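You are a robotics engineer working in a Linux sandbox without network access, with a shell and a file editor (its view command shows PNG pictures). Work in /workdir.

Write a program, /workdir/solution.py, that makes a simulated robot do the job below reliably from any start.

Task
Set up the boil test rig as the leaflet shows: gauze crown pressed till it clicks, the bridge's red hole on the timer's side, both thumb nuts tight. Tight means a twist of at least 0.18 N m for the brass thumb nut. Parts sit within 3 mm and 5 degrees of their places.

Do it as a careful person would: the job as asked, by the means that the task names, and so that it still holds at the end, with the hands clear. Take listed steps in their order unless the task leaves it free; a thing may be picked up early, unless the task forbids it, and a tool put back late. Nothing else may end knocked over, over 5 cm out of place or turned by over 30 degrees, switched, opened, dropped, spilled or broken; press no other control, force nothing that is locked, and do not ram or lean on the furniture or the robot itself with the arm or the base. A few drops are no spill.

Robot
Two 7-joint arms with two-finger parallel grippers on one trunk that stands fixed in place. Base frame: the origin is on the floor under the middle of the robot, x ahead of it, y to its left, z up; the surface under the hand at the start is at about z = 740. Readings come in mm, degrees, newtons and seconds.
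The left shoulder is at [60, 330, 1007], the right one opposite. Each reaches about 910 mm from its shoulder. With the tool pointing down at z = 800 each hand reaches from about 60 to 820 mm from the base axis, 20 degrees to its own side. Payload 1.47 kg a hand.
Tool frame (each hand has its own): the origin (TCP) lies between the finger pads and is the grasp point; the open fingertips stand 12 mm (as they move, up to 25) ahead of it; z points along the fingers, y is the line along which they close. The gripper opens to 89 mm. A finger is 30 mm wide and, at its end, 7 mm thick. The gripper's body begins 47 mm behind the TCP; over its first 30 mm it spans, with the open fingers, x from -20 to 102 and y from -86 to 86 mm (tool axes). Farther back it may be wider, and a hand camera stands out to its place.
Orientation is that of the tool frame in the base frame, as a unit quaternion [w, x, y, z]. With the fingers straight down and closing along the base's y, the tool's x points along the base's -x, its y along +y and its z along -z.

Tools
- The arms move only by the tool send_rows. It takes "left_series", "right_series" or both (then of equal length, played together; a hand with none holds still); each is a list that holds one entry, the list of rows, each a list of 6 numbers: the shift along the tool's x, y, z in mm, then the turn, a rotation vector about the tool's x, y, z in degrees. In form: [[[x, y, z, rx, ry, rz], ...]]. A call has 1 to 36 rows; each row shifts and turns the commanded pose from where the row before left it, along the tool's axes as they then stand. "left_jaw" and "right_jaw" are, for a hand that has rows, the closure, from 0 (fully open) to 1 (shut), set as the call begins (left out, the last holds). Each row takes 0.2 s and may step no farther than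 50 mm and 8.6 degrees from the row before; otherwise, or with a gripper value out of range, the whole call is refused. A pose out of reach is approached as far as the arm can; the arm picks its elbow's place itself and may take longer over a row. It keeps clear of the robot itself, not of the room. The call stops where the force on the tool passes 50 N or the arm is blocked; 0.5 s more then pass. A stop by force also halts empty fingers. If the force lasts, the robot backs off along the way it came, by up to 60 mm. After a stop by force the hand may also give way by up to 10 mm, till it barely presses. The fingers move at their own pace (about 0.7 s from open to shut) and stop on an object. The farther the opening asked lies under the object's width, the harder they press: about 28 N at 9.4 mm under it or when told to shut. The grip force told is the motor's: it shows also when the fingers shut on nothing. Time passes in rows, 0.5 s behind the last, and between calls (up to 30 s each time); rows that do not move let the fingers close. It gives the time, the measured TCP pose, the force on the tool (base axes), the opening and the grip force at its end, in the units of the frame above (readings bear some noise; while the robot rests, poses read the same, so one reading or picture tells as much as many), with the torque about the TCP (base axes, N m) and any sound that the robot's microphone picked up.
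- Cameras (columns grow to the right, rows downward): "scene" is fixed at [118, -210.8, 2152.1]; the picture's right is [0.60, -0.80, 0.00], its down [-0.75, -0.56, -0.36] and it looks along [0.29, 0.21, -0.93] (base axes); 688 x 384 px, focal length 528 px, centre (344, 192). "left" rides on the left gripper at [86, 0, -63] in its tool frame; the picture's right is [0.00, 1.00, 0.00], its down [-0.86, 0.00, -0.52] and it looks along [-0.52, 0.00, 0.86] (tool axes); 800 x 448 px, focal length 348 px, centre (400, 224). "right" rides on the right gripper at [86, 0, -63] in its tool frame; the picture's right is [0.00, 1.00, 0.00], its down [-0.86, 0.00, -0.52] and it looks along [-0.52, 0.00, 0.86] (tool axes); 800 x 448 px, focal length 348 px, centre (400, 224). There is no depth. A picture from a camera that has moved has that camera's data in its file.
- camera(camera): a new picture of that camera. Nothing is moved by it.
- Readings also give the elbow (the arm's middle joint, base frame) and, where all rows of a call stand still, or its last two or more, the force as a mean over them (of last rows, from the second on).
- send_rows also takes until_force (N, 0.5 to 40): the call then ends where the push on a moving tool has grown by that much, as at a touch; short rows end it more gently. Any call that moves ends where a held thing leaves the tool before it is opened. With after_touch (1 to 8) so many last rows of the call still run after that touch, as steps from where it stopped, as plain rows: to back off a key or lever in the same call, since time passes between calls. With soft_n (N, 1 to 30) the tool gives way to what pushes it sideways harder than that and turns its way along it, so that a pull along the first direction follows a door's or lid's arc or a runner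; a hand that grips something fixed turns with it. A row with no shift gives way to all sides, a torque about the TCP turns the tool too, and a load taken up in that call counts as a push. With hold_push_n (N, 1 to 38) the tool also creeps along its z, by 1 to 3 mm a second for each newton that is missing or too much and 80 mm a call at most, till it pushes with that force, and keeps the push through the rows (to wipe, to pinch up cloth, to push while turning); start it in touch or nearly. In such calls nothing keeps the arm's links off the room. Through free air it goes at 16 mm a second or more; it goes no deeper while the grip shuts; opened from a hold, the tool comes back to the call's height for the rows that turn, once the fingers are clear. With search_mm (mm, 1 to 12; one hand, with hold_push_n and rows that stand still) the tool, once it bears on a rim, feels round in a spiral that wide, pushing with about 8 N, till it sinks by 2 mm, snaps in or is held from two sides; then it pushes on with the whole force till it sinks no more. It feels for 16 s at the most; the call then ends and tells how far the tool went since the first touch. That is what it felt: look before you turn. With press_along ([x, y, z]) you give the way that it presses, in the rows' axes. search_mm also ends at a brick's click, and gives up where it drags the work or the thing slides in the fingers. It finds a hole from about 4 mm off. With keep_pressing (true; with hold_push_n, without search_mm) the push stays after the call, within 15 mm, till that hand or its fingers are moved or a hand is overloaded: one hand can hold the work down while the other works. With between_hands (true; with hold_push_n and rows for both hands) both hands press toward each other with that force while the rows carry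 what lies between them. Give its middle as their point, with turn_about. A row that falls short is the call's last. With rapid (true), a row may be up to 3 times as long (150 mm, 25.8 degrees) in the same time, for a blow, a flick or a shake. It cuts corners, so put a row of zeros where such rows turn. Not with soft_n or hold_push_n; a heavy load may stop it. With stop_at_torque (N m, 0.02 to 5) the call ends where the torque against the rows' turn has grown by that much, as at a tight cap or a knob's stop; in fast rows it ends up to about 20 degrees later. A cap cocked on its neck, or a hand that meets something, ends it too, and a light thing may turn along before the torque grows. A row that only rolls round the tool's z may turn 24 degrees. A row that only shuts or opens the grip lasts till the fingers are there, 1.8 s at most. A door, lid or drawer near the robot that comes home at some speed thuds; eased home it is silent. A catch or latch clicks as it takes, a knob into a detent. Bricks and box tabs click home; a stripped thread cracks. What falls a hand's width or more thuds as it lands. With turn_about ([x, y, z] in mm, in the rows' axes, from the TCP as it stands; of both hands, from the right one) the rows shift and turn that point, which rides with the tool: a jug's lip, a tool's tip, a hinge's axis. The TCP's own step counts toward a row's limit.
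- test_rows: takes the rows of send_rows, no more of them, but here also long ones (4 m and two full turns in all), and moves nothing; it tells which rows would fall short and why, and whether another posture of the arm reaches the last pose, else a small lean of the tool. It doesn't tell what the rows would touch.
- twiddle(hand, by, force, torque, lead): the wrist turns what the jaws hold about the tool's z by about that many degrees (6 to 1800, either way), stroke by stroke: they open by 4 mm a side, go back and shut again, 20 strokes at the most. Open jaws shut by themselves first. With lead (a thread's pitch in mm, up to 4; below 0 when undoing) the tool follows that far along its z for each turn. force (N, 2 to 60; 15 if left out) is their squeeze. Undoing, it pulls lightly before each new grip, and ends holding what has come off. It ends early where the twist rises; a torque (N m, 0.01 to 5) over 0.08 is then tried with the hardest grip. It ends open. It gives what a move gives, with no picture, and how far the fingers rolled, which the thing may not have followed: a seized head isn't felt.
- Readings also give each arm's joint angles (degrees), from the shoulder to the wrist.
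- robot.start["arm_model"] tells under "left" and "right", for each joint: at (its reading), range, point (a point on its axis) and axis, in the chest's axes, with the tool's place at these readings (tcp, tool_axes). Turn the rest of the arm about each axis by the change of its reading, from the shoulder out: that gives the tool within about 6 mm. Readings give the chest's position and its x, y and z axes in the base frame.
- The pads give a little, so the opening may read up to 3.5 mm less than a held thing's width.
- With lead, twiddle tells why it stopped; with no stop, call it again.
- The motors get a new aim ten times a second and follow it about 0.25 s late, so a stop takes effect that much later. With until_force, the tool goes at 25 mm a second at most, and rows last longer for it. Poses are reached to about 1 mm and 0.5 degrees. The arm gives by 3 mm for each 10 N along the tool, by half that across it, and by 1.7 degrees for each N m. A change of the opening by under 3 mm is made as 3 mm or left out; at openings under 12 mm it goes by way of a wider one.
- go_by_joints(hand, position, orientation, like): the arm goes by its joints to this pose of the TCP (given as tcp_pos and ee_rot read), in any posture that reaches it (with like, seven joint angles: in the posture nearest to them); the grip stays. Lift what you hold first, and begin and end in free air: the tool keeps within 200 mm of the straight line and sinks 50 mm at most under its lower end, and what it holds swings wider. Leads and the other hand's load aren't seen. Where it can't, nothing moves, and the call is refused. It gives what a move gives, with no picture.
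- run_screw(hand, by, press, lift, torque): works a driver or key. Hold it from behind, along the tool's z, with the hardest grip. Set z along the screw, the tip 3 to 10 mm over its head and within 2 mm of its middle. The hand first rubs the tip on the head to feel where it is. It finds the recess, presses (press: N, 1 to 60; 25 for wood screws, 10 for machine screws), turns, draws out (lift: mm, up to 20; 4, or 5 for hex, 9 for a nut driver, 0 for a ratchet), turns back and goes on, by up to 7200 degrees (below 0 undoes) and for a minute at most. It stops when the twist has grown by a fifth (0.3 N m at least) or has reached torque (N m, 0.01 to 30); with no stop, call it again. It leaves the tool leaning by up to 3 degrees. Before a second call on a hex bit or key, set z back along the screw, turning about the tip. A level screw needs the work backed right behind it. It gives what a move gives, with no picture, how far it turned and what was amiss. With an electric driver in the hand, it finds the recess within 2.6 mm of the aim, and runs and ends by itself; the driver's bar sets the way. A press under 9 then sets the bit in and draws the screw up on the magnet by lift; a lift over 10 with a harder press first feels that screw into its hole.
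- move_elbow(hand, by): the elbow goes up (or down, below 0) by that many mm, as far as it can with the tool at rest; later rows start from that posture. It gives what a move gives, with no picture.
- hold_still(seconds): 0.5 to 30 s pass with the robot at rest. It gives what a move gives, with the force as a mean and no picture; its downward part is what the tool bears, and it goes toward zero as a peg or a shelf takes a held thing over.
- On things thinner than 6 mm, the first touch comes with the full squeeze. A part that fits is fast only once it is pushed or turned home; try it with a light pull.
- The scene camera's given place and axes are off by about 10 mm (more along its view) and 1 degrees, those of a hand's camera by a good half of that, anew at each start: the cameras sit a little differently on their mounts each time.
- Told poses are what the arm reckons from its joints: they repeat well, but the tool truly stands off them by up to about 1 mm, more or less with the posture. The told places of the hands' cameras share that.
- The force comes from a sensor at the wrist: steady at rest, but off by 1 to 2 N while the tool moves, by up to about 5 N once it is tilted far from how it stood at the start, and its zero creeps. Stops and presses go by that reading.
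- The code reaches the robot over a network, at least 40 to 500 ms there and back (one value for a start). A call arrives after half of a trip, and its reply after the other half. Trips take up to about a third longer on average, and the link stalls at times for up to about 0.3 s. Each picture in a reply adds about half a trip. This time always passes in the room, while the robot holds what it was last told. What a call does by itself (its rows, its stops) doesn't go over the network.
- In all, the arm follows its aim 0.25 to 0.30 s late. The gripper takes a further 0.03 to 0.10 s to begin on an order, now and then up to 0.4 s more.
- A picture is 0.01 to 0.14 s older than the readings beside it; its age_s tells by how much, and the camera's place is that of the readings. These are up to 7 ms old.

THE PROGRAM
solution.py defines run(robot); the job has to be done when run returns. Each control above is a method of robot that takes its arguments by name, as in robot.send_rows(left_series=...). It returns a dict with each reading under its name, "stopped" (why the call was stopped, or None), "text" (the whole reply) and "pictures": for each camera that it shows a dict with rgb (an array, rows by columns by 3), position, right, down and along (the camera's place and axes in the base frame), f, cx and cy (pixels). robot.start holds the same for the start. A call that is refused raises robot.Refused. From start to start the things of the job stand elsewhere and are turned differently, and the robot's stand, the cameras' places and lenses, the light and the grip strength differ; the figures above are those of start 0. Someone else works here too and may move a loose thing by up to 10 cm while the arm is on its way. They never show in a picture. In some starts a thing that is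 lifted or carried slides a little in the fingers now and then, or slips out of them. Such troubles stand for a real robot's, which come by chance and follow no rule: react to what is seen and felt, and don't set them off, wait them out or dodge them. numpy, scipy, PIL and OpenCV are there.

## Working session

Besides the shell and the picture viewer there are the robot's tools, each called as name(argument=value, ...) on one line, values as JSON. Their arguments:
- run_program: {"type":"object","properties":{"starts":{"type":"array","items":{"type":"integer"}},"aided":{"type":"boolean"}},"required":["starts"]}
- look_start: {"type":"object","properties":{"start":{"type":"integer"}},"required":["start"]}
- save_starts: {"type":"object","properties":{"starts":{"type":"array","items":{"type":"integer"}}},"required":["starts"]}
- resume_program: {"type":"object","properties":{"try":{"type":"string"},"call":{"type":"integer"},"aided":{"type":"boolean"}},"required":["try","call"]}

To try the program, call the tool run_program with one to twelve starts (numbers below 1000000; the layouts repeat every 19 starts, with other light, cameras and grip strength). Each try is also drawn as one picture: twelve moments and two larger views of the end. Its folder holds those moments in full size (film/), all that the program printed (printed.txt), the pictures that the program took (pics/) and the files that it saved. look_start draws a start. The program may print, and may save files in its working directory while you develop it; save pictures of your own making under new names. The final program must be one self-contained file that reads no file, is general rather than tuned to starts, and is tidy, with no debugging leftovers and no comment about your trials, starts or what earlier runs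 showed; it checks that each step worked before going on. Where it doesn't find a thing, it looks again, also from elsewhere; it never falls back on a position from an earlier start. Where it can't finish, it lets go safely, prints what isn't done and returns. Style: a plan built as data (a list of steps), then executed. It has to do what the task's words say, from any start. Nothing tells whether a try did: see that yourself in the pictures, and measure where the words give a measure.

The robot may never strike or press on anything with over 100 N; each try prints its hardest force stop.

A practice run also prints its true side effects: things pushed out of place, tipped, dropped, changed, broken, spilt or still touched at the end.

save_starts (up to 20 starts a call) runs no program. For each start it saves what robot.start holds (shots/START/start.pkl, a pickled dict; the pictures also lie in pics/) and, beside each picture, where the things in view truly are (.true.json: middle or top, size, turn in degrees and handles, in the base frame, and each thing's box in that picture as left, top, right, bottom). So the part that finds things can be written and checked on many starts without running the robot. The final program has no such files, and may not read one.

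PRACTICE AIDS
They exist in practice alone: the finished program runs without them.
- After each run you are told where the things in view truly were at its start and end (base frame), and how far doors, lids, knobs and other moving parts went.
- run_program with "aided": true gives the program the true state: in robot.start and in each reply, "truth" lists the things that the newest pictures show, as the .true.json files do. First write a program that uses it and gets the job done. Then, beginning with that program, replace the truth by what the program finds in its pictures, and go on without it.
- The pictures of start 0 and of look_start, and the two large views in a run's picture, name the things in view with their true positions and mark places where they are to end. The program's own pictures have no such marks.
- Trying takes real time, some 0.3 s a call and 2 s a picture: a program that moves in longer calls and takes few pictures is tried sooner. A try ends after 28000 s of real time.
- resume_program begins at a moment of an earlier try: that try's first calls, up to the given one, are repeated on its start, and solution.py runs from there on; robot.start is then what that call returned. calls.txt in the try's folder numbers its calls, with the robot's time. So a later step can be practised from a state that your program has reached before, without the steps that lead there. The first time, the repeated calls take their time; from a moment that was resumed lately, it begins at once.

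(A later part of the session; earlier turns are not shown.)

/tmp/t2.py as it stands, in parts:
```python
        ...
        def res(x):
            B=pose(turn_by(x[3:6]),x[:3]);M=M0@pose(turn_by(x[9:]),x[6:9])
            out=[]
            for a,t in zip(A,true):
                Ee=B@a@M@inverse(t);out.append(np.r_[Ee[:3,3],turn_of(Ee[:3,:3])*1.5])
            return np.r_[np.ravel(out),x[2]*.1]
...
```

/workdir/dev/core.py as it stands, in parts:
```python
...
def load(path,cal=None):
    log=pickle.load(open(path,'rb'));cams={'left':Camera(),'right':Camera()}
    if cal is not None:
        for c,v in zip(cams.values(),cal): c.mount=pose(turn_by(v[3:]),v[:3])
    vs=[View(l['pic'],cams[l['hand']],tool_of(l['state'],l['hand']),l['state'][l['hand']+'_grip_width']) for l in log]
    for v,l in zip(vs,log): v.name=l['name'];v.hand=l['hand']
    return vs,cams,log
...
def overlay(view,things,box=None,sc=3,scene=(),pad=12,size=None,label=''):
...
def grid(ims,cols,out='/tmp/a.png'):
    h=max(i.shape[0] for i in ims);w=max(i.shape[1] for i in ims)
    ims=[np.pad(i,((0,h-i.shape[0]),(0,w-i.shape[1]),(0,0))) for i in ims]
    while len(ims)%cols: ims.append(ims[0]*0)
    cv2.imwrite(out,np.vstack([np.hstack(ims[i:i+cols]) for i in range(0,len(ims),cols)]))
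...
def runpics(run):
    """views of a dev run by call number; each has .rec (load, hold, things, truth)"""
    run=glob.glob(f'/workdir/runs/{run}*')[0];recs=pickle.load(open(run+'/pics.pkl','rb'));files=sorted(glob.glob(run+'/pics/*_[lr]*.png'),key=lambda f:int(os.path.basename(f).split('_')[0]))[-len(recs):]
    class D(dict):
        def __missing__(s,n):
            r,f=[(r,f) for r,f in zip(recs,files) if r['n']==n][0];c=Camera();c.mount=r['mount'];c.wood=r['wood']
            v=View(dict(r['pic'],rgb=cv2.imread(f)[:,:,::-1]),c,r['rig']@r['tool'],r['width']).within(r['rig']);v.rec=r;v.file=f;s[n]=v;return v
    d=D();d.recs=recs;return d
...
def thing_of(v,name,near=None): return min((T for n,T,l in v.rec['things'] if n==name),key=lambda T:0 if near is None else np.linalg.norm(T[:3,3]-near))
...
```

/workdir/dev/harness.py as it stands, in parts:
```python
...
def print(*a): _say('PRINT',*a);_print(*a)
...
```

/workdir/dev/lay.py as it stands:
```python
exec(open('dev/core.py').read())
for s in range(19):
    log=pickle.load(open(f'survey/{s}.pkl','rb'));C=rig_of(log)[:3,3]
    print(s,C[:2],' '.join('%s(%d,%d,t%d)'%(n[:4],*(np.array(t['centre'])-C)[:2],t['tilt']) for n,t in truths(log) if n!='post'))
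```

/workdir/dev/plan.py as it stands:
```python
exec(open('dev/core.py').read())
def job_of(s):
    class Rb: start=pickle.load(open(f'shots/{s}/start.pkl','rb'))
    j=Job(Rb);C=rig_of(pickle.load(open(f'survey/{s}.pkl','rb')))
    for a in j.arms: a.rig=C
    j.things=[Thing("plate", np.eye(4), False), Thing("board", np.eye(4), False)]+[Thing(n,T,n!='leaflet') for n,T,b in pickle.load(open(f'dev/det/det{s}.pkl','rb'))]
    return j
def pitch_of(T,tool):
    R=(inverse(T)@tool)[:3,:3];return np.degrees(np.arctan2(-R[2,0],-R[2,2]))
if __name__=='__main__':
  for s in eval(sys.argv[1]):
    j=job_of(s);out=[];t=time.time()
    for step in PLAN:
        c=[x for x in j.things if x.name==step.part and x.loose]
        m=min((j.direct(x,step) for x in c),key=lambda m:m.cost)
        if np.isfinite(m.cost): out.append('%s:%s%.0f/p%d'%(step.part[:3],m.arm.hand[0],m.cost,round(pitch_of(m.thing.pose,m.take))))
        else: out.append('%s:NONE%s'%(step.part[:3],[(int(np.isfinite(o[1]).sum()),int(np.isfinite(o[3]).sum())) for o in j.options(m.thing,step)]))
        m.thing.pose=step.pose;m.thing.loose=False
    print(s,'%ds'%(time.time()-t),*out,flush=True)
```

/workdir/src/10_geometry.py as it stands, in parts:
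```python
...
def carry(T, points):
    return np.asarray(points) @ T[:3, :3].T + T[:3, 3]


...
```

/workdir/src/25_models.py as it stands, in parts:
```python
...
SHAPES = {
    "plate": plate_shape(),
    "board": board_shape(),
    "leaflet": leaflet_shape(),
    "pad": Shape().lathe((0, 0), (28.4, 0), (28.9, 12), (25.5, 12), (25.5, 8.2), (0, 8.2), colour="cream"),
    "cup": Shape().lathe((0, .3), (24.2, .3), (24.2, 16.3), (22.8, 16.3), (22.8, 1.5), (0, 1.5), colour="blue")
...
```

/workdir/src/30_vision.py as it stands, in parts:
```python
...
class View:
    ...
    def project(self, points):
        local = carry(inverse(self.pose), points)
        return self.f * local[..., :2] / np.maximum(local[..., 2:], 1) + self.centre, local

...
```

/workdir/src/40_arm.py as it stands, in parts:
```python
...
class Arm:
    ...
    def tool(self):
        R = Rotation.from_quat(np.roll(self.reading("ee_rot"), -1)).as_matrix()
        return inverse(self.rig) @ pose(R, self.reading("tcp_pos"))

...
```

```bash
cd /workdir; sed -i 's/Ee=B@a@M@inverse(t);out.append(np.r_\[Ee\[:3,3\],turn_of(Ee\[:3,:3\])\*1.5\])/Ee=B@a@M@inverse(t);out.append(np.r_[Ee[:3,3],turn_of(Ee[:3,:3])*1.5])/' /tmp/t2.py; grep -n "ee_rot" -m3 runs/011_start7/calls.txt | cut -c1-300; head -c 600 runs/011_start7/calls.txt; python3 - <<'E'
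import pickle
s=pickle.load(open('shots/0/start.pkl','rb'));print(s['left_ee_rot'],s['left_tcp_pos'],{k:v for k,v in s['pictures']['left'].items() if k!='rgb'})
E
sed -n '/CHECKPOINT 12/,/CHECKPOINT 16/p' runs/011_start7/log.txt | cut -c1-260
```

```text
1 2.2 s go_by_joints
2 5.2 s go_by_joints
3 7.4 s send_rows
4 8.4 s send_rows
5 8.5 s camera
6 12.2 s send_rows
7 12.2 s camera
8 15.7 s send_rows
9 15.8 s camera
10 19.3 s send_rows
11 19.4 s camera
12 22.9 s send_rows
13 22.9 s camera
14 26.6 s send_rows
15 26.6 s camera
16 30.1 s send_rows
17 30.2 s camera
18 33.7 s send_rows
19 34.1 s camera
20 37.6 s send_rows
21 37.7 s camera
22 39.3 s send_rows
23 41.5 s send_rows
24 42.8 s send_rows
25 46.9 s send_rows
26 47.0 s camera
27 48.8 s send_rows
28 48.9 s camera
29 52.0 s send_rows
30 52.1 s camera
31 55.6 s send_rows
32 55.6 s camera
33 59.1[0.001, 0.0, 1.0, 0.0] [370.4, 277.4, 1078.5] {'position': array([ 284.5,  277. , 1142.2]), 'right': array([-3.e-04,  1.e+00,  3.e-04]), 'down': array([8.554e-01, 1.000e-04, 5.181e-01]), 'along': array([ 5.181e-01,  4.000e-04, -8.554e-01]), 'f': 348.1, 'cx': 400.0, 'cy': 224.0, 'age_s': 0.038}
 339 CHECKPOINT 12
 339 > do 'left thumb nut' [703s/556s]
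 339  > examine left <nut [-168.1  196.1   -1.7] t0> [703s/558s]
 346   support best 0.48 300 [-167.95  196.37   -9.71    1.17    2.26    4.16]
 346   support best 0.46 302 [-167.7   196.2    -9.59   -0.31   -1.46   -0.98]
 346  < examine  -> 0.46 <nut [-168.   196.    -1.4] t1>
 346  > take Move(left nut c1.3 w30 p0 lean1/0) [721s/576s]
 348   support take 0.39 93 [-167.54  195.75   -9.88    1.68   -0.23    2.1 ]
 349   . l  until_force=6 p [-167.5  195.1   20.6] F [-0.4, -0.7, 0.3] w 42.8 0.1
 350   . l  left_jaw=0.78 p [-167.5  195.6   20.1] F [-0.6, -0.2, 0.7] w 30.0 26.3
 352   support inspect 0.38 82 [   1.08   -0.47   30.44  108.57 -141.48   -1.86]
 352  > put Move(left nut c1.3 w30 p0 lean1/0) 'left thumb nut' [734s/588s]
 354   support inspect 0.51 82 [   0.14   -0.56   30.41  109.   -142.04   -1.13]
 354   < seat_of 'left thumb nut' View left -> [  0.  95. 150.   0.   0.   0.] 
 356   . l  until_force=3 p [ -0.2  94.9 187.6] F [-0.6, -0.4, 0.7] w 29.6 25.8 stopped in row 5 TOUCH
 357   . l twiddle hand=left by=1800 torque=0.25 lead=1.25 p [ -0.7  91.9 185. ] F [-0.9, -0.1, 0.7] w 44.8 0.2 fingers rolled: 1000.0 strokes: 7
 358   . l twiddle hand=left by=1800 torque=0.25 lead=1.25 p [  1.2  93.6 181.8] F [-0.8, -0.5, 0.6] w 44.8 0.1 fingers rolled: 910.0 strokes: 6
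 359   . l  left_jaw=0.57 p [  1.2  93.6 181.9] F [-0.6, -0.8, 0.4] w 38.8 0.1
 366   support check 0.48 195 [ -0.16  94.72 150.87   0.24   2.44 -95.63]
 366  < check left <nut [  1.   93.4 159.7] t2> 'left thumb nut' -> (0.92 2.18 (0.48 195)) 
 366 CHECKPOINT 13
 366 > do 'right thumb nu' [888s/782s]
 366  > examine right <nut [-220.3  -58.6   -1.7] t0> [888s/783s]
 373   support best 0.52 299 [-219.39  -58.83  -10.11    1.     -1.61  -12.31]
 373   support best 0.57 297 [-220.26  -59.3   -10.4     1.29    0.35   -6.27]
 373  < examine  -> 0.53 <nut [-220.2  -59.5   -2.1] t1>
 373  > take Move(right nut c1.7 w30 p-0 lean1/0) [904s/797s]
 375   support take 0.56 93 [-220.18  -59.02  -10.75    1.55    0.31   -6.2 ]
 376   . r  until_force=6 p [-220.1  -60.5   19.3] F [0.8, -0.3, 0.3] w 42.0 0.1
 377   . r  right_jaw=0.78 p [-219.9  -60.5   19.5] F [0.9, -0.3, 0.6] w 29.2 26.0
 379   support inspect 0.51 79 [   0.77    0.91   29.67 -127.2  -127.2     0.26]
 379  > put Move(right nut c1.7 w30 p-0 lean1/0) 'right thumb nu' [916s/808s]
 381   support inspect 0.54 78 [  0.33   0.78  29.65 126.41 126.41   1.9 ]
 381   < seat_of 'right thumb nu' View right -> [  0. -95. 150.   0.   0.   0.] 
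 383   . r  until_force=3 p [ -0.6 -95.8 186.9] F [0.7, -0.2, 0.4] w 29.2 25.7 stopped in row 4 TOUCH
 384   . r twiddle hand=right by=1800 torque=0.25 lead=1.25 p [ -0.8 -97.8 184.2] F [0.6, -0.5, 0.2] w 44.4 0.0 fingers rolled: 1160.0 strokes: 7
 385   . r twiddle hand=right by=1800 torque=0.25 lead=1.25 p [ -0.1 -97.8 181.7] F [0.6, -0.3, 0.3] w 44.4 0.0 fingers rolled: 880.0 strokes: 6
 386   . r  right_jaw=0.57 p [ -0.1 -97.8 181.7] F [0.5, -0.4, 0.3] w 38.4 0.1
 391   support check 0.61 188 [ -0.32 -95.66 150.    -0.88  -1.6  125.09]
 391  < check right <nut [ -1.1 -96.9 160.4] t3> 'right thumb nu' -> (0.74 1.49 (0.61 188)) 
 391 CHECKPOINT 14
 391 > do 'blue thermomet' [1056s/1003s]
 391  > examine right <blue [  -9.4 -340.1   75.3] t1> [1056s/1005s]
 397   . r  right_jaw=0.0 p [ -57.  -299.9  202.3] F [0.5, -0.3, 0.3] w 88.8 0.0
 398   support best 0.73 420 [ -10.05 -340.82   -9.93   -0.48    0.54   -1.34]
 398   support best 0.75 420 [ -10.06 -339.12   -9.85    0.61    0.57   -0.08]
 398  < examine  -> 0.59 <blue [  -9.2 -340.    75.4] t1>
 398  > take Move(right blue c0.5 w34 p-4 lean4/4) [1073s/1018s]
 400   . r  right_jaw=0.48 p [  -7.7 -336.5  138.4] F [0.6, -0.3, 0.3] w 46.0 0.0
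 401   support take 0.65 131 [  -9.9  -339.48  -10.27    0.7     0.5    -0.08]
 402   . r  until_force=6 p [  -8.5 -339.2   97.8] F [0.6, -0.2, 0.3] w 46.0 0.1
 403   . r  right_jaw=0.73 p [  -9.  -339.2   98.3] F [-1.6, 0.2, 1.4] w 33.2 25.0
 405   support inspect 0.58 146 [  -0.92    0.57  107.85 -109.18  142.27   -2.83]
 405  > put Move(right blue c0.5 w34 p-4 lean4/4) 'blue thermomet' [1090s/1031s]
 407   support inspect 0.30 144 [   1.04   -0.93  107.89  109.56 -142.76    0.86]
 407   < seat_of 'blue thermomet' View right -> [ 0.65 -0.57 72.    0.    0.    0.  ] 
 409   . r  until_force=3 p [  0.1  -2.3 257.9] F [0.6, -0.3, 0.3] w 33.2 25.7 stopped in row 4 TOUCH
 410   . r  hold_push_n=10 search_mm=4 p [ -6.6  -3.2 182.8] F [-0.1, -0.3, 1.1] w 33.2 25.7 the right tool went since the first touch: [-7.4, -1.1, -75.2] stopped in row 3 (right hand): it sank and bears again, or is held from two sides; the commanded pose is
 411   . r  right_jaw=0.52 p [ -6.6  -3.2 182.8] F [0.3, -0.5, 0.4] w 42.4 0.1
 416   support check 0.37 276 [-11.29  -1.34  75.69   2.87   0.99 134.37]
 416  < check right <blue [ -7.3  -1.  160.2] t3> 'blue thermomet' -> (11.96 2.39 (0.37 276)) 
 416 CHECKPOINT 15
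 416 > do 'red thermomete' [1129s/1101s]
 416  > examine right <red [  47.1 -411.    -4.9] t89> [1129s/1102s]
 423   support best 0.57 511 [ 131.94 -347.21   -9.    103.92   32.34 -106.13]
 423   support best 0.55 511 [ 132.5  -348.37   -7.67  104.89   31.23 -105.61]
 423  < examine  -> 0.50 <red [  47.3 -410.8   -5.3] t88>
 423  > take Move(right red c6.0 w34 p32 lean56/32) [1146s/1114s]
 425   support take 0.48 182 [ 132.24 -347.74   -7.68  105.01   32.24 -105.77]
 426   . r  until_force=6 p [  33.2 -420.4   11.8] F [1.0, -0.4, 0.1] w 46.4 0.1
 427   . r  right_jaw=0.73 p [  33.2 -420.4   11.9] F [1.1, -0.1, 0.2] w 33.6 25.0
 429   support inspect 0.50 176 [  49.89    2.38  114.11    0.13 -148.51    0.48]
 429  > put Move(right red c6.0 w34 p32 lean56/32) 'red thermomete' [1159s/1129s]
 431   support inspect 0.40 171 [  49.99    3.75  113.73    0.27 -148.15    0.96]
 431   < seat_of 'red thermomete' View right -> [  1.16 -47.7   50.     0.     0.     0.  ] 
 433   . r  until_force=3 p [  3.6 -65.3 273.3] F [0.4, -0.6, 0.3] w 33.6 25.6 stopped in row 4 TOUCH
 434   . r  hold_push_n=10 search_mm=4 p [  4.4 -64.8 271.6] F [0.4, -0.9, 7.4] w 33.2 24.8 the right tool went since the first touch: [-0.1, 0.7, -1.4]
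 435   . r  right_jaw=0.52 p [  4.2 -65.1 271.6] F [0.5, -0.5, 0.0] w 42.4 0.1
 436   . r  p [  2.9 -85.3 299. ] F [0.5, -0.5, -0.1] w 42.4 0.1 heard: thud
 441   support check 0.20 361 [  5.16 -47.22 149.39  -1.72  -1.16  88.97]
 441  < check right <red [  2.8 -47.2 254.5] t1> 'red thermomete' -> (99.52 1.87 (0.20 361)) 
 441 CHECKPOINT 16
```

```bash
cd /workdir; cat > /tmp/t3.py <<'E'
exec(open('dev/core.py').read())
E=runpics('011')
ims=[]
for n in (405,407,429,431):
    v=E[n];T=v.tool@v.rec['hold'];sh=SHAPES[v.rec['load']]
    uv=v.project(carry(T,[[0,0,0],[0,0,100]]))[0];c=uv.mean(0)
    im=v.rgb[:,:,::-1]
    x0=int(c[0]-60);y0=int(max(min(uv[:,1])-40,0))
    ims.append(cv2.resize(im[y0:y0+240,x0:x0+120],None,fx=2.7,fy=2.7,interpolation=cv2.INTER_CUBIC))
    print(n,[ (t['name'],t['centre'],t['tilt'],t['yaw']) for t in v.rec['truth'] if 'dial' in t['name']])
grid(ims,4)
E
OMP_NUM_THREADS=1 python3 /tmp/t3.py
```

```text
405 [('blue dial thermometer', [606.0, -390.0, 859.0], 2, -94.0), ('red dial thermometer', [701.0, -433.0, 754.0], 87, -68.0)]
407 [('blue dial thermometer', [617.0, -51.0, 988.0], 1, 41.0), ('red dial thermometer', [701.0, -433.0, 754.0], 87, -68.0)]
429 [('blue dial thermometer', [589.0, -61.0, 888.0], 24, 40.0), ('red dial thermometer', [702.0, -433.0, 784.0], 87, -68.0)]
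431 [('blue dial thermometer', [589.0, -61.0, 888.0], 24, 40.0), ('red dial thermometer', [617.0, -97.0, 1000.0], 1, 99.0)]
```

View /tmp/a.png

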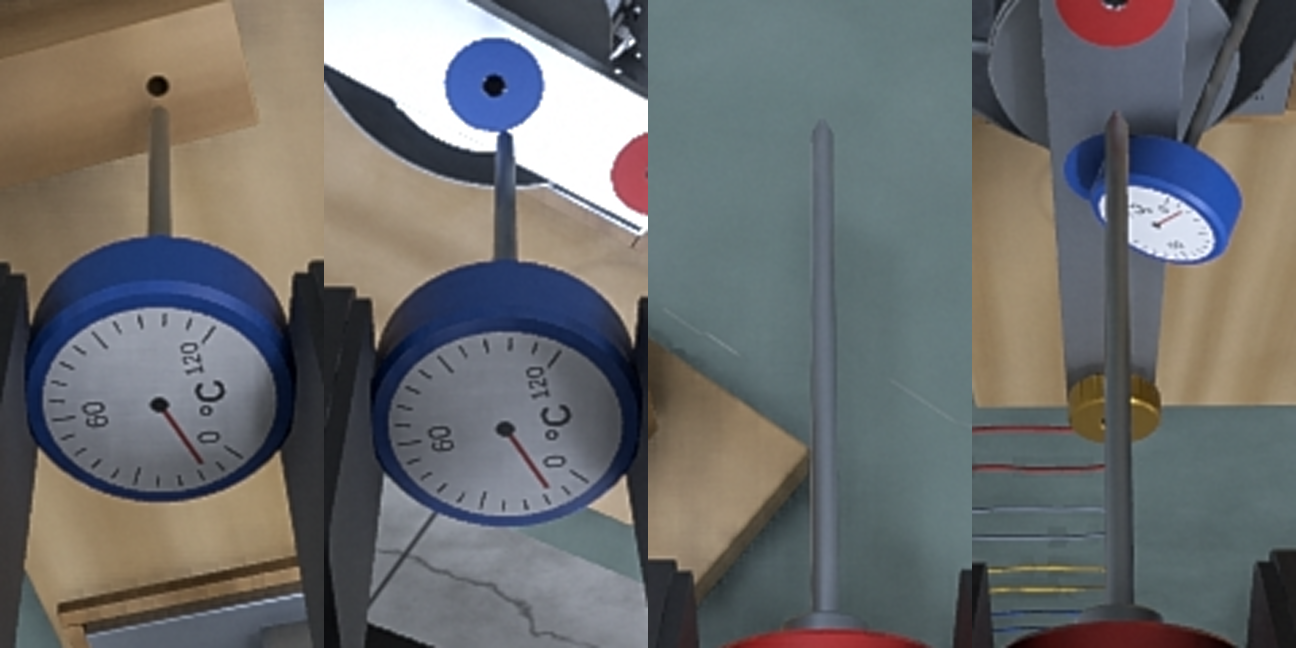

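```bash
cd /workdir; sed -n '/CHECKPOINT 3/,/CHECKPOINT 4/p' runs/011_start7/log.txt | cut -c1-220 | grep -v support; grep -h -E "< check|TOUCH" runs/01[01]_start7/log.txt | cut -c1-170; python3 dev/lay.py | cut -c1-330
```

```text
 134 CHECKPOINT 3
 134 > do 'gauze crown cl' [282s/167s]
 134  > examine left <crown [-57.  178.3   1.7] t0> [282s/168s]
 140  < examine  -> 0.50 <crown [-56.8 178.    2.2] t0>
 140  > take Move(left crown c1.3 w53 p0 lean0/0) [293s/179s]
 143   . l  until_force=6 p [-56.1 177.2  17.3] F [-0.3, -0.1, 0.4] w 66.0 0.2
 144   . l  left_jaw=0.52 p [-56.3 177.3  16.9] F [-0.2, 0.0, 0.6] w 52.8 25.7
 146  > put Move(left crown c1.3 w53 p0 lean0/0) 'gauze crown cl' [307s/188s]
 148   < seat_of 'gauze crown cl' View left -> [-0.48  0.7  19.5   0.    0.    0.  ] 
 150   . l  until_force=3 p [-0.8  1.4 48. ] F [-0.1, 0.1, 1.4] w 52.8 25.4 stopped in row 7 TOUCH
 151   . l  hold_push_n=25 p [ 2.1 -0.6 39.7] F [-5.3, 3.3, 24.0] w 52.4 24.2 heard: snap
 152   . l  left_jaw=0.31 p [ 2.  -0.3 40.1] F [-0.1, -0.1, 0.3] w 61.6 0.1
 157  < check left <crown [ 2.4 -1.3 24.4] t1> 'gauze crown cl' -> (7.54 2.01 (0.23 241)) 
 157 CHECKPOINT 4
  89  < check right <pad [-0.5 -0.1  5.9] t0> 'heat pad in th' -> (1.15 0.27 (0.65 512)) 
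 112  < check left <cup [-1.1 -0.1 14.6] t0> 'burner cup on ' -> (0.84 1.18 (0.47 513)) 
 128   . l  until_force=3 p [-0.1 -0.4 50. ] F [-0.2, -0.2, 0.7] w 38.0 0.9 stopped in row 8 TOUCH
 134  < check left <wick [-0.8  1.1 20.2] t0> 'wick in the cu' -> (1.43 0.72 (0.53 191)) 
 150   . l  until_force=3 p [-0.8  1.4 48. ] F [-0.1, 0.1, 1.4] w 52.8 25.4 stopped in row 7 TOUCH
 157  < check left <crown [ 2.4 -1.3 24.4] t1> 'gauze crown cl' -> (7.54 2.01 (0.23 241)) 
 179  < check left <stand [ 0.3 -0.5 33.7] t0> 'mesh stand rou' -> (0.76 0.11 (0.47 935)) 
 196   . r  until_force=3 p [  2.7   0.5 115.3] F [0.4, -0.2, 0.0] w 62.8 26.5 stopped in row 5 TOUCH
 202  < check right <pot [ 0.4 -0.5 82.2] t0> 'pot on the sta' -> (1.00 0.37 (0.60 635)) 
 219   . r  until_force=3 p [ -2.3   3.8 149.3] F [0.2, 0.0, 0.3] w 18.0 26.2 stopped in row 5 TOUCH
 225  < check right <lid [ -0.4   0.3 115. ] t0> 'lid on the pot' -> (1.46 0.61 (0.66 332)) 
 243   . l  until_force=3 p [21.3 55.7 97.7] F [-0.4, -0.1, 0.5] w 3.6 25.8 stopped in row 5 TOUCH
 249  < check left <screen [38.7  0.1 44.1] t0> 'far windscreen' -> (0.75 0.47 (0.51 474)) 
 266   . r  until_force=3 p [-50.   28.3 105. ] F [-0.1, -0.3, 0.5] w 3.6 25.4 stopped in row 3 TOUCH
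 273  < check right <screen [-34.7  -1.6  47.4] t5> 'near windscree' -> (9.15 4.14 (0.36 421)) 
 289   . r  until_force=3 p [ -0.6  96.4 143.4] F [0.0, -0.3, -1.6] w 14.0 27.7 stopped in row 12 TOUCH
 295  < check right <post [ 0.4 95.1 80.1] t0> 'left post in i' -> (1.26 0.55 (0.79 397)) 
 311   . r  until_force=3 p [  0.7 -93.3 142.7] F [0.5, 0.1, 0.1] w 14.0 26.4 stopped in row 12 TOUCH
 317  < check right <post [ -0.1 -95.1  79.5] t0> 'right post in ' -> (0.57 0.13 (0.70 394)) 
 333   . r  until_force=3 p [ -0.3  39.8 166.8] F [0.6, -0.4, -1.7] w 30.0 25.9 stopped in row 9 TOUCH
 339  < check right <bridge [  0.5  -1.1 145.4] t0> 'bridge on the ' -> (0.56 1.03 (0.77 881)) 
 356   . l  until_force=3 p [ -0.2  94.9 187.6] F [-0.6, -0.4, 0.7] w 29.6 25.8 stopped in row 5 TOUCH
 366  < check left <nut [  1.   93.4 159.7] t2> 'left thumb nut' -> (0.92 2.18 (0.48 195)) 
 383   . r  until_force=3 p [ -0.6 -95.8 186.9] F [0.7, -0.2, 0.4] w 29.2 25.7 stopped in row 4 TOUCH
 391  < check right <nut [ -1.1 -96.9 160.4] t3> 'right thumb nu' -> (0.74 1.49 (0.61 188)) 
 409   . r  until_force=3 p [  0.1  -2.3 257.9] F [0.6, -0.3, 0.3] w 33.2 25.7 stopped in row 4 TOUCH
 416  < check right <blue [ -7.3  -1.  160.2] t3> 'blue thermomet' -> (11.96 2.39 (0.37 276)) 
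 433   . r  until_force=3 p [  3.6 -65.3 273.3] F [0.4, -0.6, 0.3] w 33.6 25.6 stopped in row 4 TOUCH
 441  < check right <red [  2.8 -47.2 254.5] t1> 'red thermomete' -> (99.52 1.87 (0.20 361)) 
 460   . l  until_force=3 p [-59.3 -90.9  34.5] F [-0.5, -0.5, 0.4] w 44.0 24.8 stopped in row 5 TOUCH
 467  < check left <timer [-52.8 -91.1  11.8] t0> 'timer in its f' -> (2.25 1.14 (0.50 349)) 
0 [665.  50.] blue(-53,-366,t90) brid(-130,0,t0) crow(-59,243,t0) cup(-246,284,t19) lid(-217,-346,t0) nut(-185,80,t0) pad(-241,367,t19) pot(-187,-223,t0) red(56,-340,t1) scre(25,-212,t0) scre(111,251,t9) stan(-49,339,t0) time(-185,-107,t0) wick(-162,360,t0)
1 [615. 100.] blue(-44,-291,t90) brid(-130,0,t0) crow(-132,186,t0) cup(-203,387,t26) lid(-182,-300,t0) nut(-215,-19,t0) nut(-177,264,t0) pad(-237,124,t21) pot(-251,-184,t16) red(-36,-345,t88) scre(75,268,t9) scre(143,-233,t90) stan(-85,300,t0) time(-203,-371,t0) wick(-117,387,t34)
2 [665.   0.] blue(4,-301,t90) brid(-130,0,t0) crow(-66,169,t0) cup(-182,273,t0) lid(-194,-334,t0) nut(-241,72,t25) nut(-227,-112,t0) pad(-182,185,t0) pot(-194,-191,t0) red(56,-340,t1) scre(43,-210,t0) scre(128,304,t7) stan(-67,328,t0) time(-33,-374,t0) wick(-218,392,t25)
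3 [665. -50.] blue(6,-370,t90) brid(-130,0,t0) crow(-182,236,t0) cup(-92,379,t0) lid(-225,-330,t0) nut(-217,66,t0) pad(-218,134,t0) pot(-150,-193,t0) red(57,-340,t1) scre(65,-255,t10) scre(81,179,t10) stan(-81,198,t0) time(-195,-48,t0) wick(-10,367,t0)
4 [ 665. -100.] blue(-9,-340,t1) brid(-130,0,t0) crow(-82,255,t0) cup(-246,284,t19) lid(-215,-322,t0) nut(-222,-91,t0) nut(-195,45,t0) pad(-200,163,t0) pot(-216,-176,t0) red(57,-340,t1) scre(14,-236,t0) scre(44,243,t0) stan(-26,402,t14) time(-115,-390,t34) wick(-185,401,t18)
5 [ 565. -100.] blue(-57,-399,t90) brid(-130,0,t0) crow(-57,398,t17) cup(-189,307,t0) lid(-205,-281,t0) nut(-224,-89,t0) nut(-161,228,t0) pad(-236,139,t22) pot(-207,-179,t0) red(57,-340,t1) scre(80,237,t7) scre(81,-230,t0) stan(-52,302,t0) time(-92,-392,t19) wick(-37,221,t0)
6 [615.  50.] blue(-43,-347,t95) brid(-130,0,t0) crow(-58,161,t0) cup(-120,400,t17) lid(-205,-322,t0) nut(-248,162,t0) pad(-178,168,t0) pot(-151,-183,t0) red(56,-340,t1) scre(51,283,t0) scre(126,-77,t0) stan(-91,287,t0) time(-119,-371,t0) wick(-244,366,t22)
7 [615. -50.] blue(-9,-340,t1) brid(-130,0,t0) crow(-57,178,t0) cup(-1,358,t0) lid(-182,-361,t0) nut(-220,-59,t0) nut(-168,196,t0) pad(-168,287,t0) pot(-198,-179,t0) red(85,-383,t87) scre(25,-228,t0) scre(59,224,t0) stan(-85,300,t0) time(-99,-215,t0) wick(-124,372,t0)
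8 [565.   0.] blue(-9,-340,t1) brid(-130,0,t0) crow(-204,61,t0) cup(-182,273,t0) lid(-162,-357,t0) nut(-31,-243,t0) nut(-27,175,t0) pad(-203,142,t0) pot(-235,-137,t22) red(-150,-282,t82) scre(18,303,t0) scre(22,-171,t0) stan(-85,300,t0) test(0,0,t0) time(-115,-146,t0) wick(-239,374,t30)
9 [ 565. -100.] blue(-12,-315,t90) brid(-130,0,t0) crow(-91,204,t0) cup(-182,273,t0) lid(-166,-295,t0) nut(-196,97,t0) pad(-202,189,t0) pot(-195,-401,t15) red(57,-340,t1) scre(40,-220,t0) scre(40,250,t0) stan(-65,319,t0) time(-88,-196,t0) wick(-207,400,t18)
10 [715. -50.] blue(-29,-281,t90) brid(-130,0,t0) crow(-80,247,t0) cup(-182,273,t0) lid(-172,-353,t0) nut(-206,103,t0) pad(-190,200,t0) pot(-217,-143,t0) red(57,-340,t1) scre(37,256,t0) scre(108,-157,t8) stan(-86,371,t0) time(-53,-195,t0) wick(-243,347,t24)
11 [665.  50.] blue(31,-226,t180) brid(-117,28,t0) crow(-208,33,t0) cup(-109,399,t18) lid(-217,-295,t0) nut(-195,-45,t0) nut(-175,221,t0) pad(-241,175,t19) pot(-214,-143,t0) red(56,-340,t1) scre(42,-221,t0) scre(63,199,t0) stan(-29,296,t0) time(-41,-173,t0) wick(-243,302,t24)
12 [ 665. -100.] blue(-67,-368,t90) brid(-126,23,t0) crow(-32,177,t0) cup(-206,322,t0) lid(-170,-342,t0) nut(-217,77,t0) pad(-222,152,t0) pot(-188,-179,t0) red(56,-340,t1) scre(31,-195,t0) scre(114,263,t8) stan(-85,300,t0) time(-75,-185,t0) wick(-124,374,t0)
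13 [615.  50.] blue(-9,-340,t1) brid(-130,0,t0) crow(-51,386,t25) cup(-221,264,t0) lid(-153,-309,t0) nut(-179,113,t0) pad(-182,185,t0) pot(-226,-139,t0) red(-33,-257,t82) scre(72,205,t0) scre(97,-189,t10) stan(-41,222,t0) time(-134,-386,t25) wick(-239,350,t29)
14 [565. -50.] blue(2,-314,t90) brid(-130,0,t0) crow(-178,386,t25) cup(-223,281,t0) lid(-203,-322,t0) nut(-248,191,t0) nut(-219,-22,t0) pad(-182,185,t0) pot(-174,-190,t0) red(57,-340,t1) scre(68,242,t0) scre(99,-185,t8) stan(-88,240,t0) test(0,0,t0) time(-92,-196,t0) wick(-10,365,t0)
15 [ 565. -100.] blue(-9,-340,t1) brid(-123,6,t0) crow(-174,223,t0) cup(-224,61,t0) lid(-205,-336,t0) nut(-18,263,t0) pad(-240,141,t19) pot(-153,-175,t0) red(-39,-260,t82) scre(50,-181,t0) scre(85,279,t7) stan(-96,378,t0) time(-64,-175,t0) wick(-237,295,t34)
16 [565. -50.] blue(-30,-315,t90) brid(-130,0,t0) crow(-88,190,t0) cup(-206,283,t0) lid(-207,-367,t0) nut(-248,134,t0) pad(-160,187,t0) pot(-174,-190,t0) red(-210,-279,t88) scre(59,251,t0) scre(108,-207,t8) stan(-57,284,t0) time(-201,-121,t0) wick(-186,394,t23)
17 [615.   0.] blue(-24,-309,t79) brid(-130,0,t0) crow(-46,187,t0) cup(-180,292,t0) lid(-182,-300,t0) nut(-228,-67,t0) nut(-195,45,t0) pad(-182,185,t0) pot(-216,-185,t0) red(58,-340,t1) scre(75,-226,t0) scre(151,306,t90) stan(-58,316,t0) time(-174,-372,t0) wick(-195,113,t0)
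18 [615.  50.] blue(-42,-419,t180) brid(-130,0,t0) crow(-246,253,t17) cup(-73,396,t19) lid(-166,-361,t0) nut(-240,-52,t28) nut(-221,83,t0) pad(-1,208,t0) pot(-120,-173,t0) red(57,-340,t1) scre(54,-228,t0) scre(139,239,t47) stan(-231,361,t14) time(-246,-105,t18) wick(-195,160,t0)
```

```bash
cd /workdir; (OMP_NUM_THREADS=1 python3 dev/plan.py '(0,1,2,3,4,5,6,8,9,11,12,13,14,15,16,17,18)' > /tmp/plan.txt 2>&1 &) ; sed -n '/CHECKPOINT 4/,/CHECKPOINT 5/p' runs/011_start7/log.txt | cut -c1-200; cat > /tmp/t4.py <<'E'
exec(open('dev/core.py').read())
E=runpics('011');ims=[]
ns=[r['n'] for r in E.recs if 157<r['n']<=179];print(ns)
for n in ns[:3]:
    v=E[n];T=thing_of(E[ns[3]],'stand');ims.append(overlay(v,[(SHAPES['stand'],T)],size=420))
grid(ims,3)
E
OMP_NUM_THREADS=1 python3 /tmp/t4.py
```

```text
 157 CHECKPOINT 4
 157 > do 'mesh stand rou' [324s/209s]
 157  > examine left <stand [-85.1 300.   23. ] t0> [324s/210s]
 163   support best 0.43 1476 [-84.54 300.01  -8.79  -0.73   0.03   1.77]
 163   support best 0.42 1476 [-84.54 300.01  -8.79  -0.73   0.06   6.77]
 163   support best 0.42 1476 [-84.54 300.01  -8.79  -0.72   0.1   11.77]
 163   support best 0.42 1476 [-84.54 300.01  -8.79  -0.72   0.13  16.77]
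 163   support best 0.42 1476 [-84.54 300.01  -8.79  -0.71   0.16  21.77]
 163   support best 0.42 1476 [-84.54 300.01  -8.79  -0.71   0.19  26.77]
 163   support best 0.42 1476 [-84.54 300.01  -8.79  -0.7    0.22  31.77]
 163   support best 0.42 1476 [-84.54 300.01  -8.79  -0.7    0.25  36.77]
 163   support best 0.42 1476 [-84.54 300.01  -8.79  -0.69   0.29  41.77]
 163   support best 0.41 1476 [-84.54 300.01  -8.79  -0.68   0.32  46.77]
 163   support best 0.41 1476 [-84.54 300.01  -8.79  -0.67   0.35  51.77]
 163   support best 0.41 1476 [-84.54 300.01  -8.79  -0.66   0.38  56.77]
 163   support best 0.41 1476 [-84.54 300.01  -8.79  -0.64   0.41  61.77]
 163   support best 0.41 1476 [-84.54 300.01  -8.79  -0.63   0.44  66.77]
 163   support best 0.41 1476 [-84.54 300.01  -8.79  -0.62   0.47  71.77]
 163   support best 0.41 1476 [-84.54 300.01  -8.79  -0.6    0.51  76.77]
 163   support best 0.41 1476 [-84.54 300.01  -8.79  -0.58   0.54  81.77]
 163   support best 0.41 1476 [-84.54 300.01  -8.79  -0.57   0.57  86.77]
 163   support best 0.41 1476 [-84.54 300.01  -8.79  -0.55   0.6   91.77]
 163   support best 0.41 1476 [-84.54 300.01  -8.79  -0.53   0.63  96.77]
 163   support best 0.41 1476 [-84.54 300.01  -8.79  -0.51   0.66 101.77]
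 163   support best 0.41 1476 [-84.54 300.01  -8.79  -0.48   0.69 106.77]
 163   support best 0.41 1476 [-84.54 300.01  -8.79  -0.46   0.72 111.77]
 163   support best 0.41 1476 [-84.54 300.01  -8.79  -0.43   0.75 116.77]
 163   support best 0.41 1476 [-84.54 300.01  -8.79  -0.41   0.79 121.77]
 163   support best 0.41 1476 [-84.54 300.01  -8.79  -0.38   0.82 126.77]
 163   support best 0.41 1476 [-84.54 300.01  -8.79  -0.35   0.85 131.77]
 163   support best 0.42 1476 [-84.54 300.01  -8.79  -0.32   0.88 136.77]
 163   support best 0.41 1476 [-84.54 300.01  -8.79  -0.29   0.91 141.77]
 163   support best 0.41 1476 [-84.54 300.01  -8.79  -0.25   0.94 146.77]
 163   support best 0.42 1476 [-84.54 300.01  -8.79  -0.21   0.97 151.77]
 163   support best 0.42 1476 [-84.54 300.01  -8.79  -0.18   1.   156.77]
 163   support best 0.42 1476 [-84.54 300.01  -8.79  -0.13   1.03 161.77]
 163   support best 0.42 1476 [-84.54 300.01  -8.79  -0.09   1.06 166.77]
 163   support best 0.42 1476 [-84.54 300.01  -8.79  -0.05   1.09 171.77]
 163   support best 0.41 1476 [-84.54 300.01  -8.79   0.     1.12 176.77]
 163   support best 0.50 1476 [-84.61 300.15  54.01 149.9   99.47   0.4 ]
 163   support best 0.50 1476 [-84.61 300.15  54.01 154.11  92.84   0.41]
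 163   support best 0.50 1476 [-84.61 300.15  54.01 158.02  86.04   0.42]
 163   support best 0.50 1476 [-84.61 300.15  54.01 161.64  79.07   0.42]
 163   support best 0.50 1476 [-84.61 300.15  54.01 164.94  71.95   0.42]
 163   support best 0.50 1476 [-84.61 300.15  54.01 167.93  64.69   0.43]
 163   support best 0.50 1476 [-84.61 300.15  54.01 170.61  57.31   0.43]
 163   support best 0.50 1476 [-84.61 300.15  54.01 172.96  49.81   0.43]
 163   support best 0.49 1476 [-84.61 300.15  54.01 174.98  42.22   0.43]
 163   support best 0.49 1476 [ -84.61  300.15   54.01 -176.64  -34.55   -0.43]
 163   support best 0.49 1476 [ -84.61  300.15   54.01 -177.97  -26.81   -0.43]
 163   support best 0.49 1476 [ -84.61  300.15   54.01 -178.96  -19.02   -0.43]
 163   support best 0.49 1476 [ -84.61  300.15   54.01 -179.6   -11.2    -0.42]
 163   support best 0.50 1476 [ -84.61  300.15   54.01 -179.91   -3.35   -0.42]
 163   support best 0.50 1476 [ -84.61  300.15   54.01 -179.87    4.5    -0.42]
 163   support best 0.50 1476 [ -84.61  300.15   54.01 -179.49   12.34   -0.41]
 163   support best 0.50 1476 [ -84.61  300.15   54.01 -178.77   20.16   -0.41]
 163   support best 0.50 1476 [ -84.61  300.15   54.01 -177.71   27.93   -0.4 ]
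 163   support best 0.50 1476 [ -84.61  300.15   54.01 -176.31   35.66   -0.39]
 163   support best 0.50 1476 [ -84.61  300.15   54.01 -174.58   43.31   -0.38]
 163   support best 0.50 1476 [ -84.61  300.15   54.01 -172.52   50.88   -0.37]
 163   support best 0.50 1476 [ -84.61  300.15   54.01 -170.12   58.36   -0.36]
 163   support best 0.50 1476 [ -84.61  300.15   54.01 -167.41   65.72   -0.35]
 163   support best 0.50 1476 [ -84.61  300.15   54.01 -164.37   72.95   -0.34]
 163   support best 0.50 1476 [ -84.61  300.15   54.01 -161.02   80.05   -0.33]
 163   support best 0.50 1476 [ -84.61  300.15   54.01 -157.37   86.99   -0.32]
 163   support best 0.50 1476 [ -84.61  300.15   54.01 -153.42   93.77   -0.31]
 163   support best 0.50 1476 [ -84.61  300.15   54.01 -149.18  100.37   -0.29]
 163   support best 0.49 1476 [ -84.61  300.15   54.01 -144.65  106.77   -0.28]
 163   support best 0.49 1476 [ -84.61  300.15   54.01 -139.85  112.98   -0.26]
 163   support best 0.49 1476 [ -84.61  300.15   54.01 -134.78  118.97   -0.25]
 163   support best 0.50 1476 [ -84.61  300.15   54.01 -129.46  124.73   -0.23]
 163   support best 0.50 1476 [ -84.61  300.15   54.01 -123.89  130.25   -0.22]
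 163   support best 0.50 1476 [ -84.61  300.15   54.01 -118.09  135.53   -0.2 ]
 163   support best 0.49 1476 [ -84.61  300.15   54.01 -112.06  140.54   -0.18]
 163   support best 0.50 1476 [ -84.61  300.15   54.01 -105.82  145.29   -0.17]
 163  < examine  -> 0.38 <stand [-84.4 300.3  24.8] t1>
 163  > take Move(left stand c0.7 w73 p-4 lean3/4) [336s/222s]
 165   support take 0.56 492 [-85.16 299.76  -9.96   0.3    0.42   1.32]
 166   . l  until_force=6 p [-84.3 300.   43.3] F [0.1, 0.7, -0.3] w 85.6 0.0
 167   . l  left_jaw=0.29 p [-84.3 300.2  43.4] F [-0.1, 0.2, 0.3] w 73.2 26.1
 169   support inspect 0.62 472 [ -3.49   0.09  53.16 107.92 141.28   3.44]
 169  > put Move(left stand c0.7 w73 p-4 lean3/4) 'mesh stand rou' [352s/232s]
 171   support inspect 0.54 472 [ -3.21  -0.33  52.96 107.57 141.13   3.63]
 171   < seat_of 'mesh stand rou' View left -> [-0.16 -0.21  0.    0.    0.    0.  ] 
 173   . l  until_force=3 p [ 0.3 -0.5 53. ] F [-0.7, 0.5, 2.9] w 73.2 26.6
 174   . l  left_jaw=0.08 p [-0.1 -0.1 50.7] F [-0.5, 0.3, 0.4] w 82.0 0.0
 179   support check 0.47 935 [  0.46  -0.56   0.24   0.01   0.16 179.2 ]
 179  < check left <stand [ 0.3 -0.5 33.7] t0> 'mesh stand rou' -> (0.76 0.11 (0.47 935)) 
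 179 CHECKPOINT 5
[159, 161, 163, 165, 169, 171, 177, 179]
```

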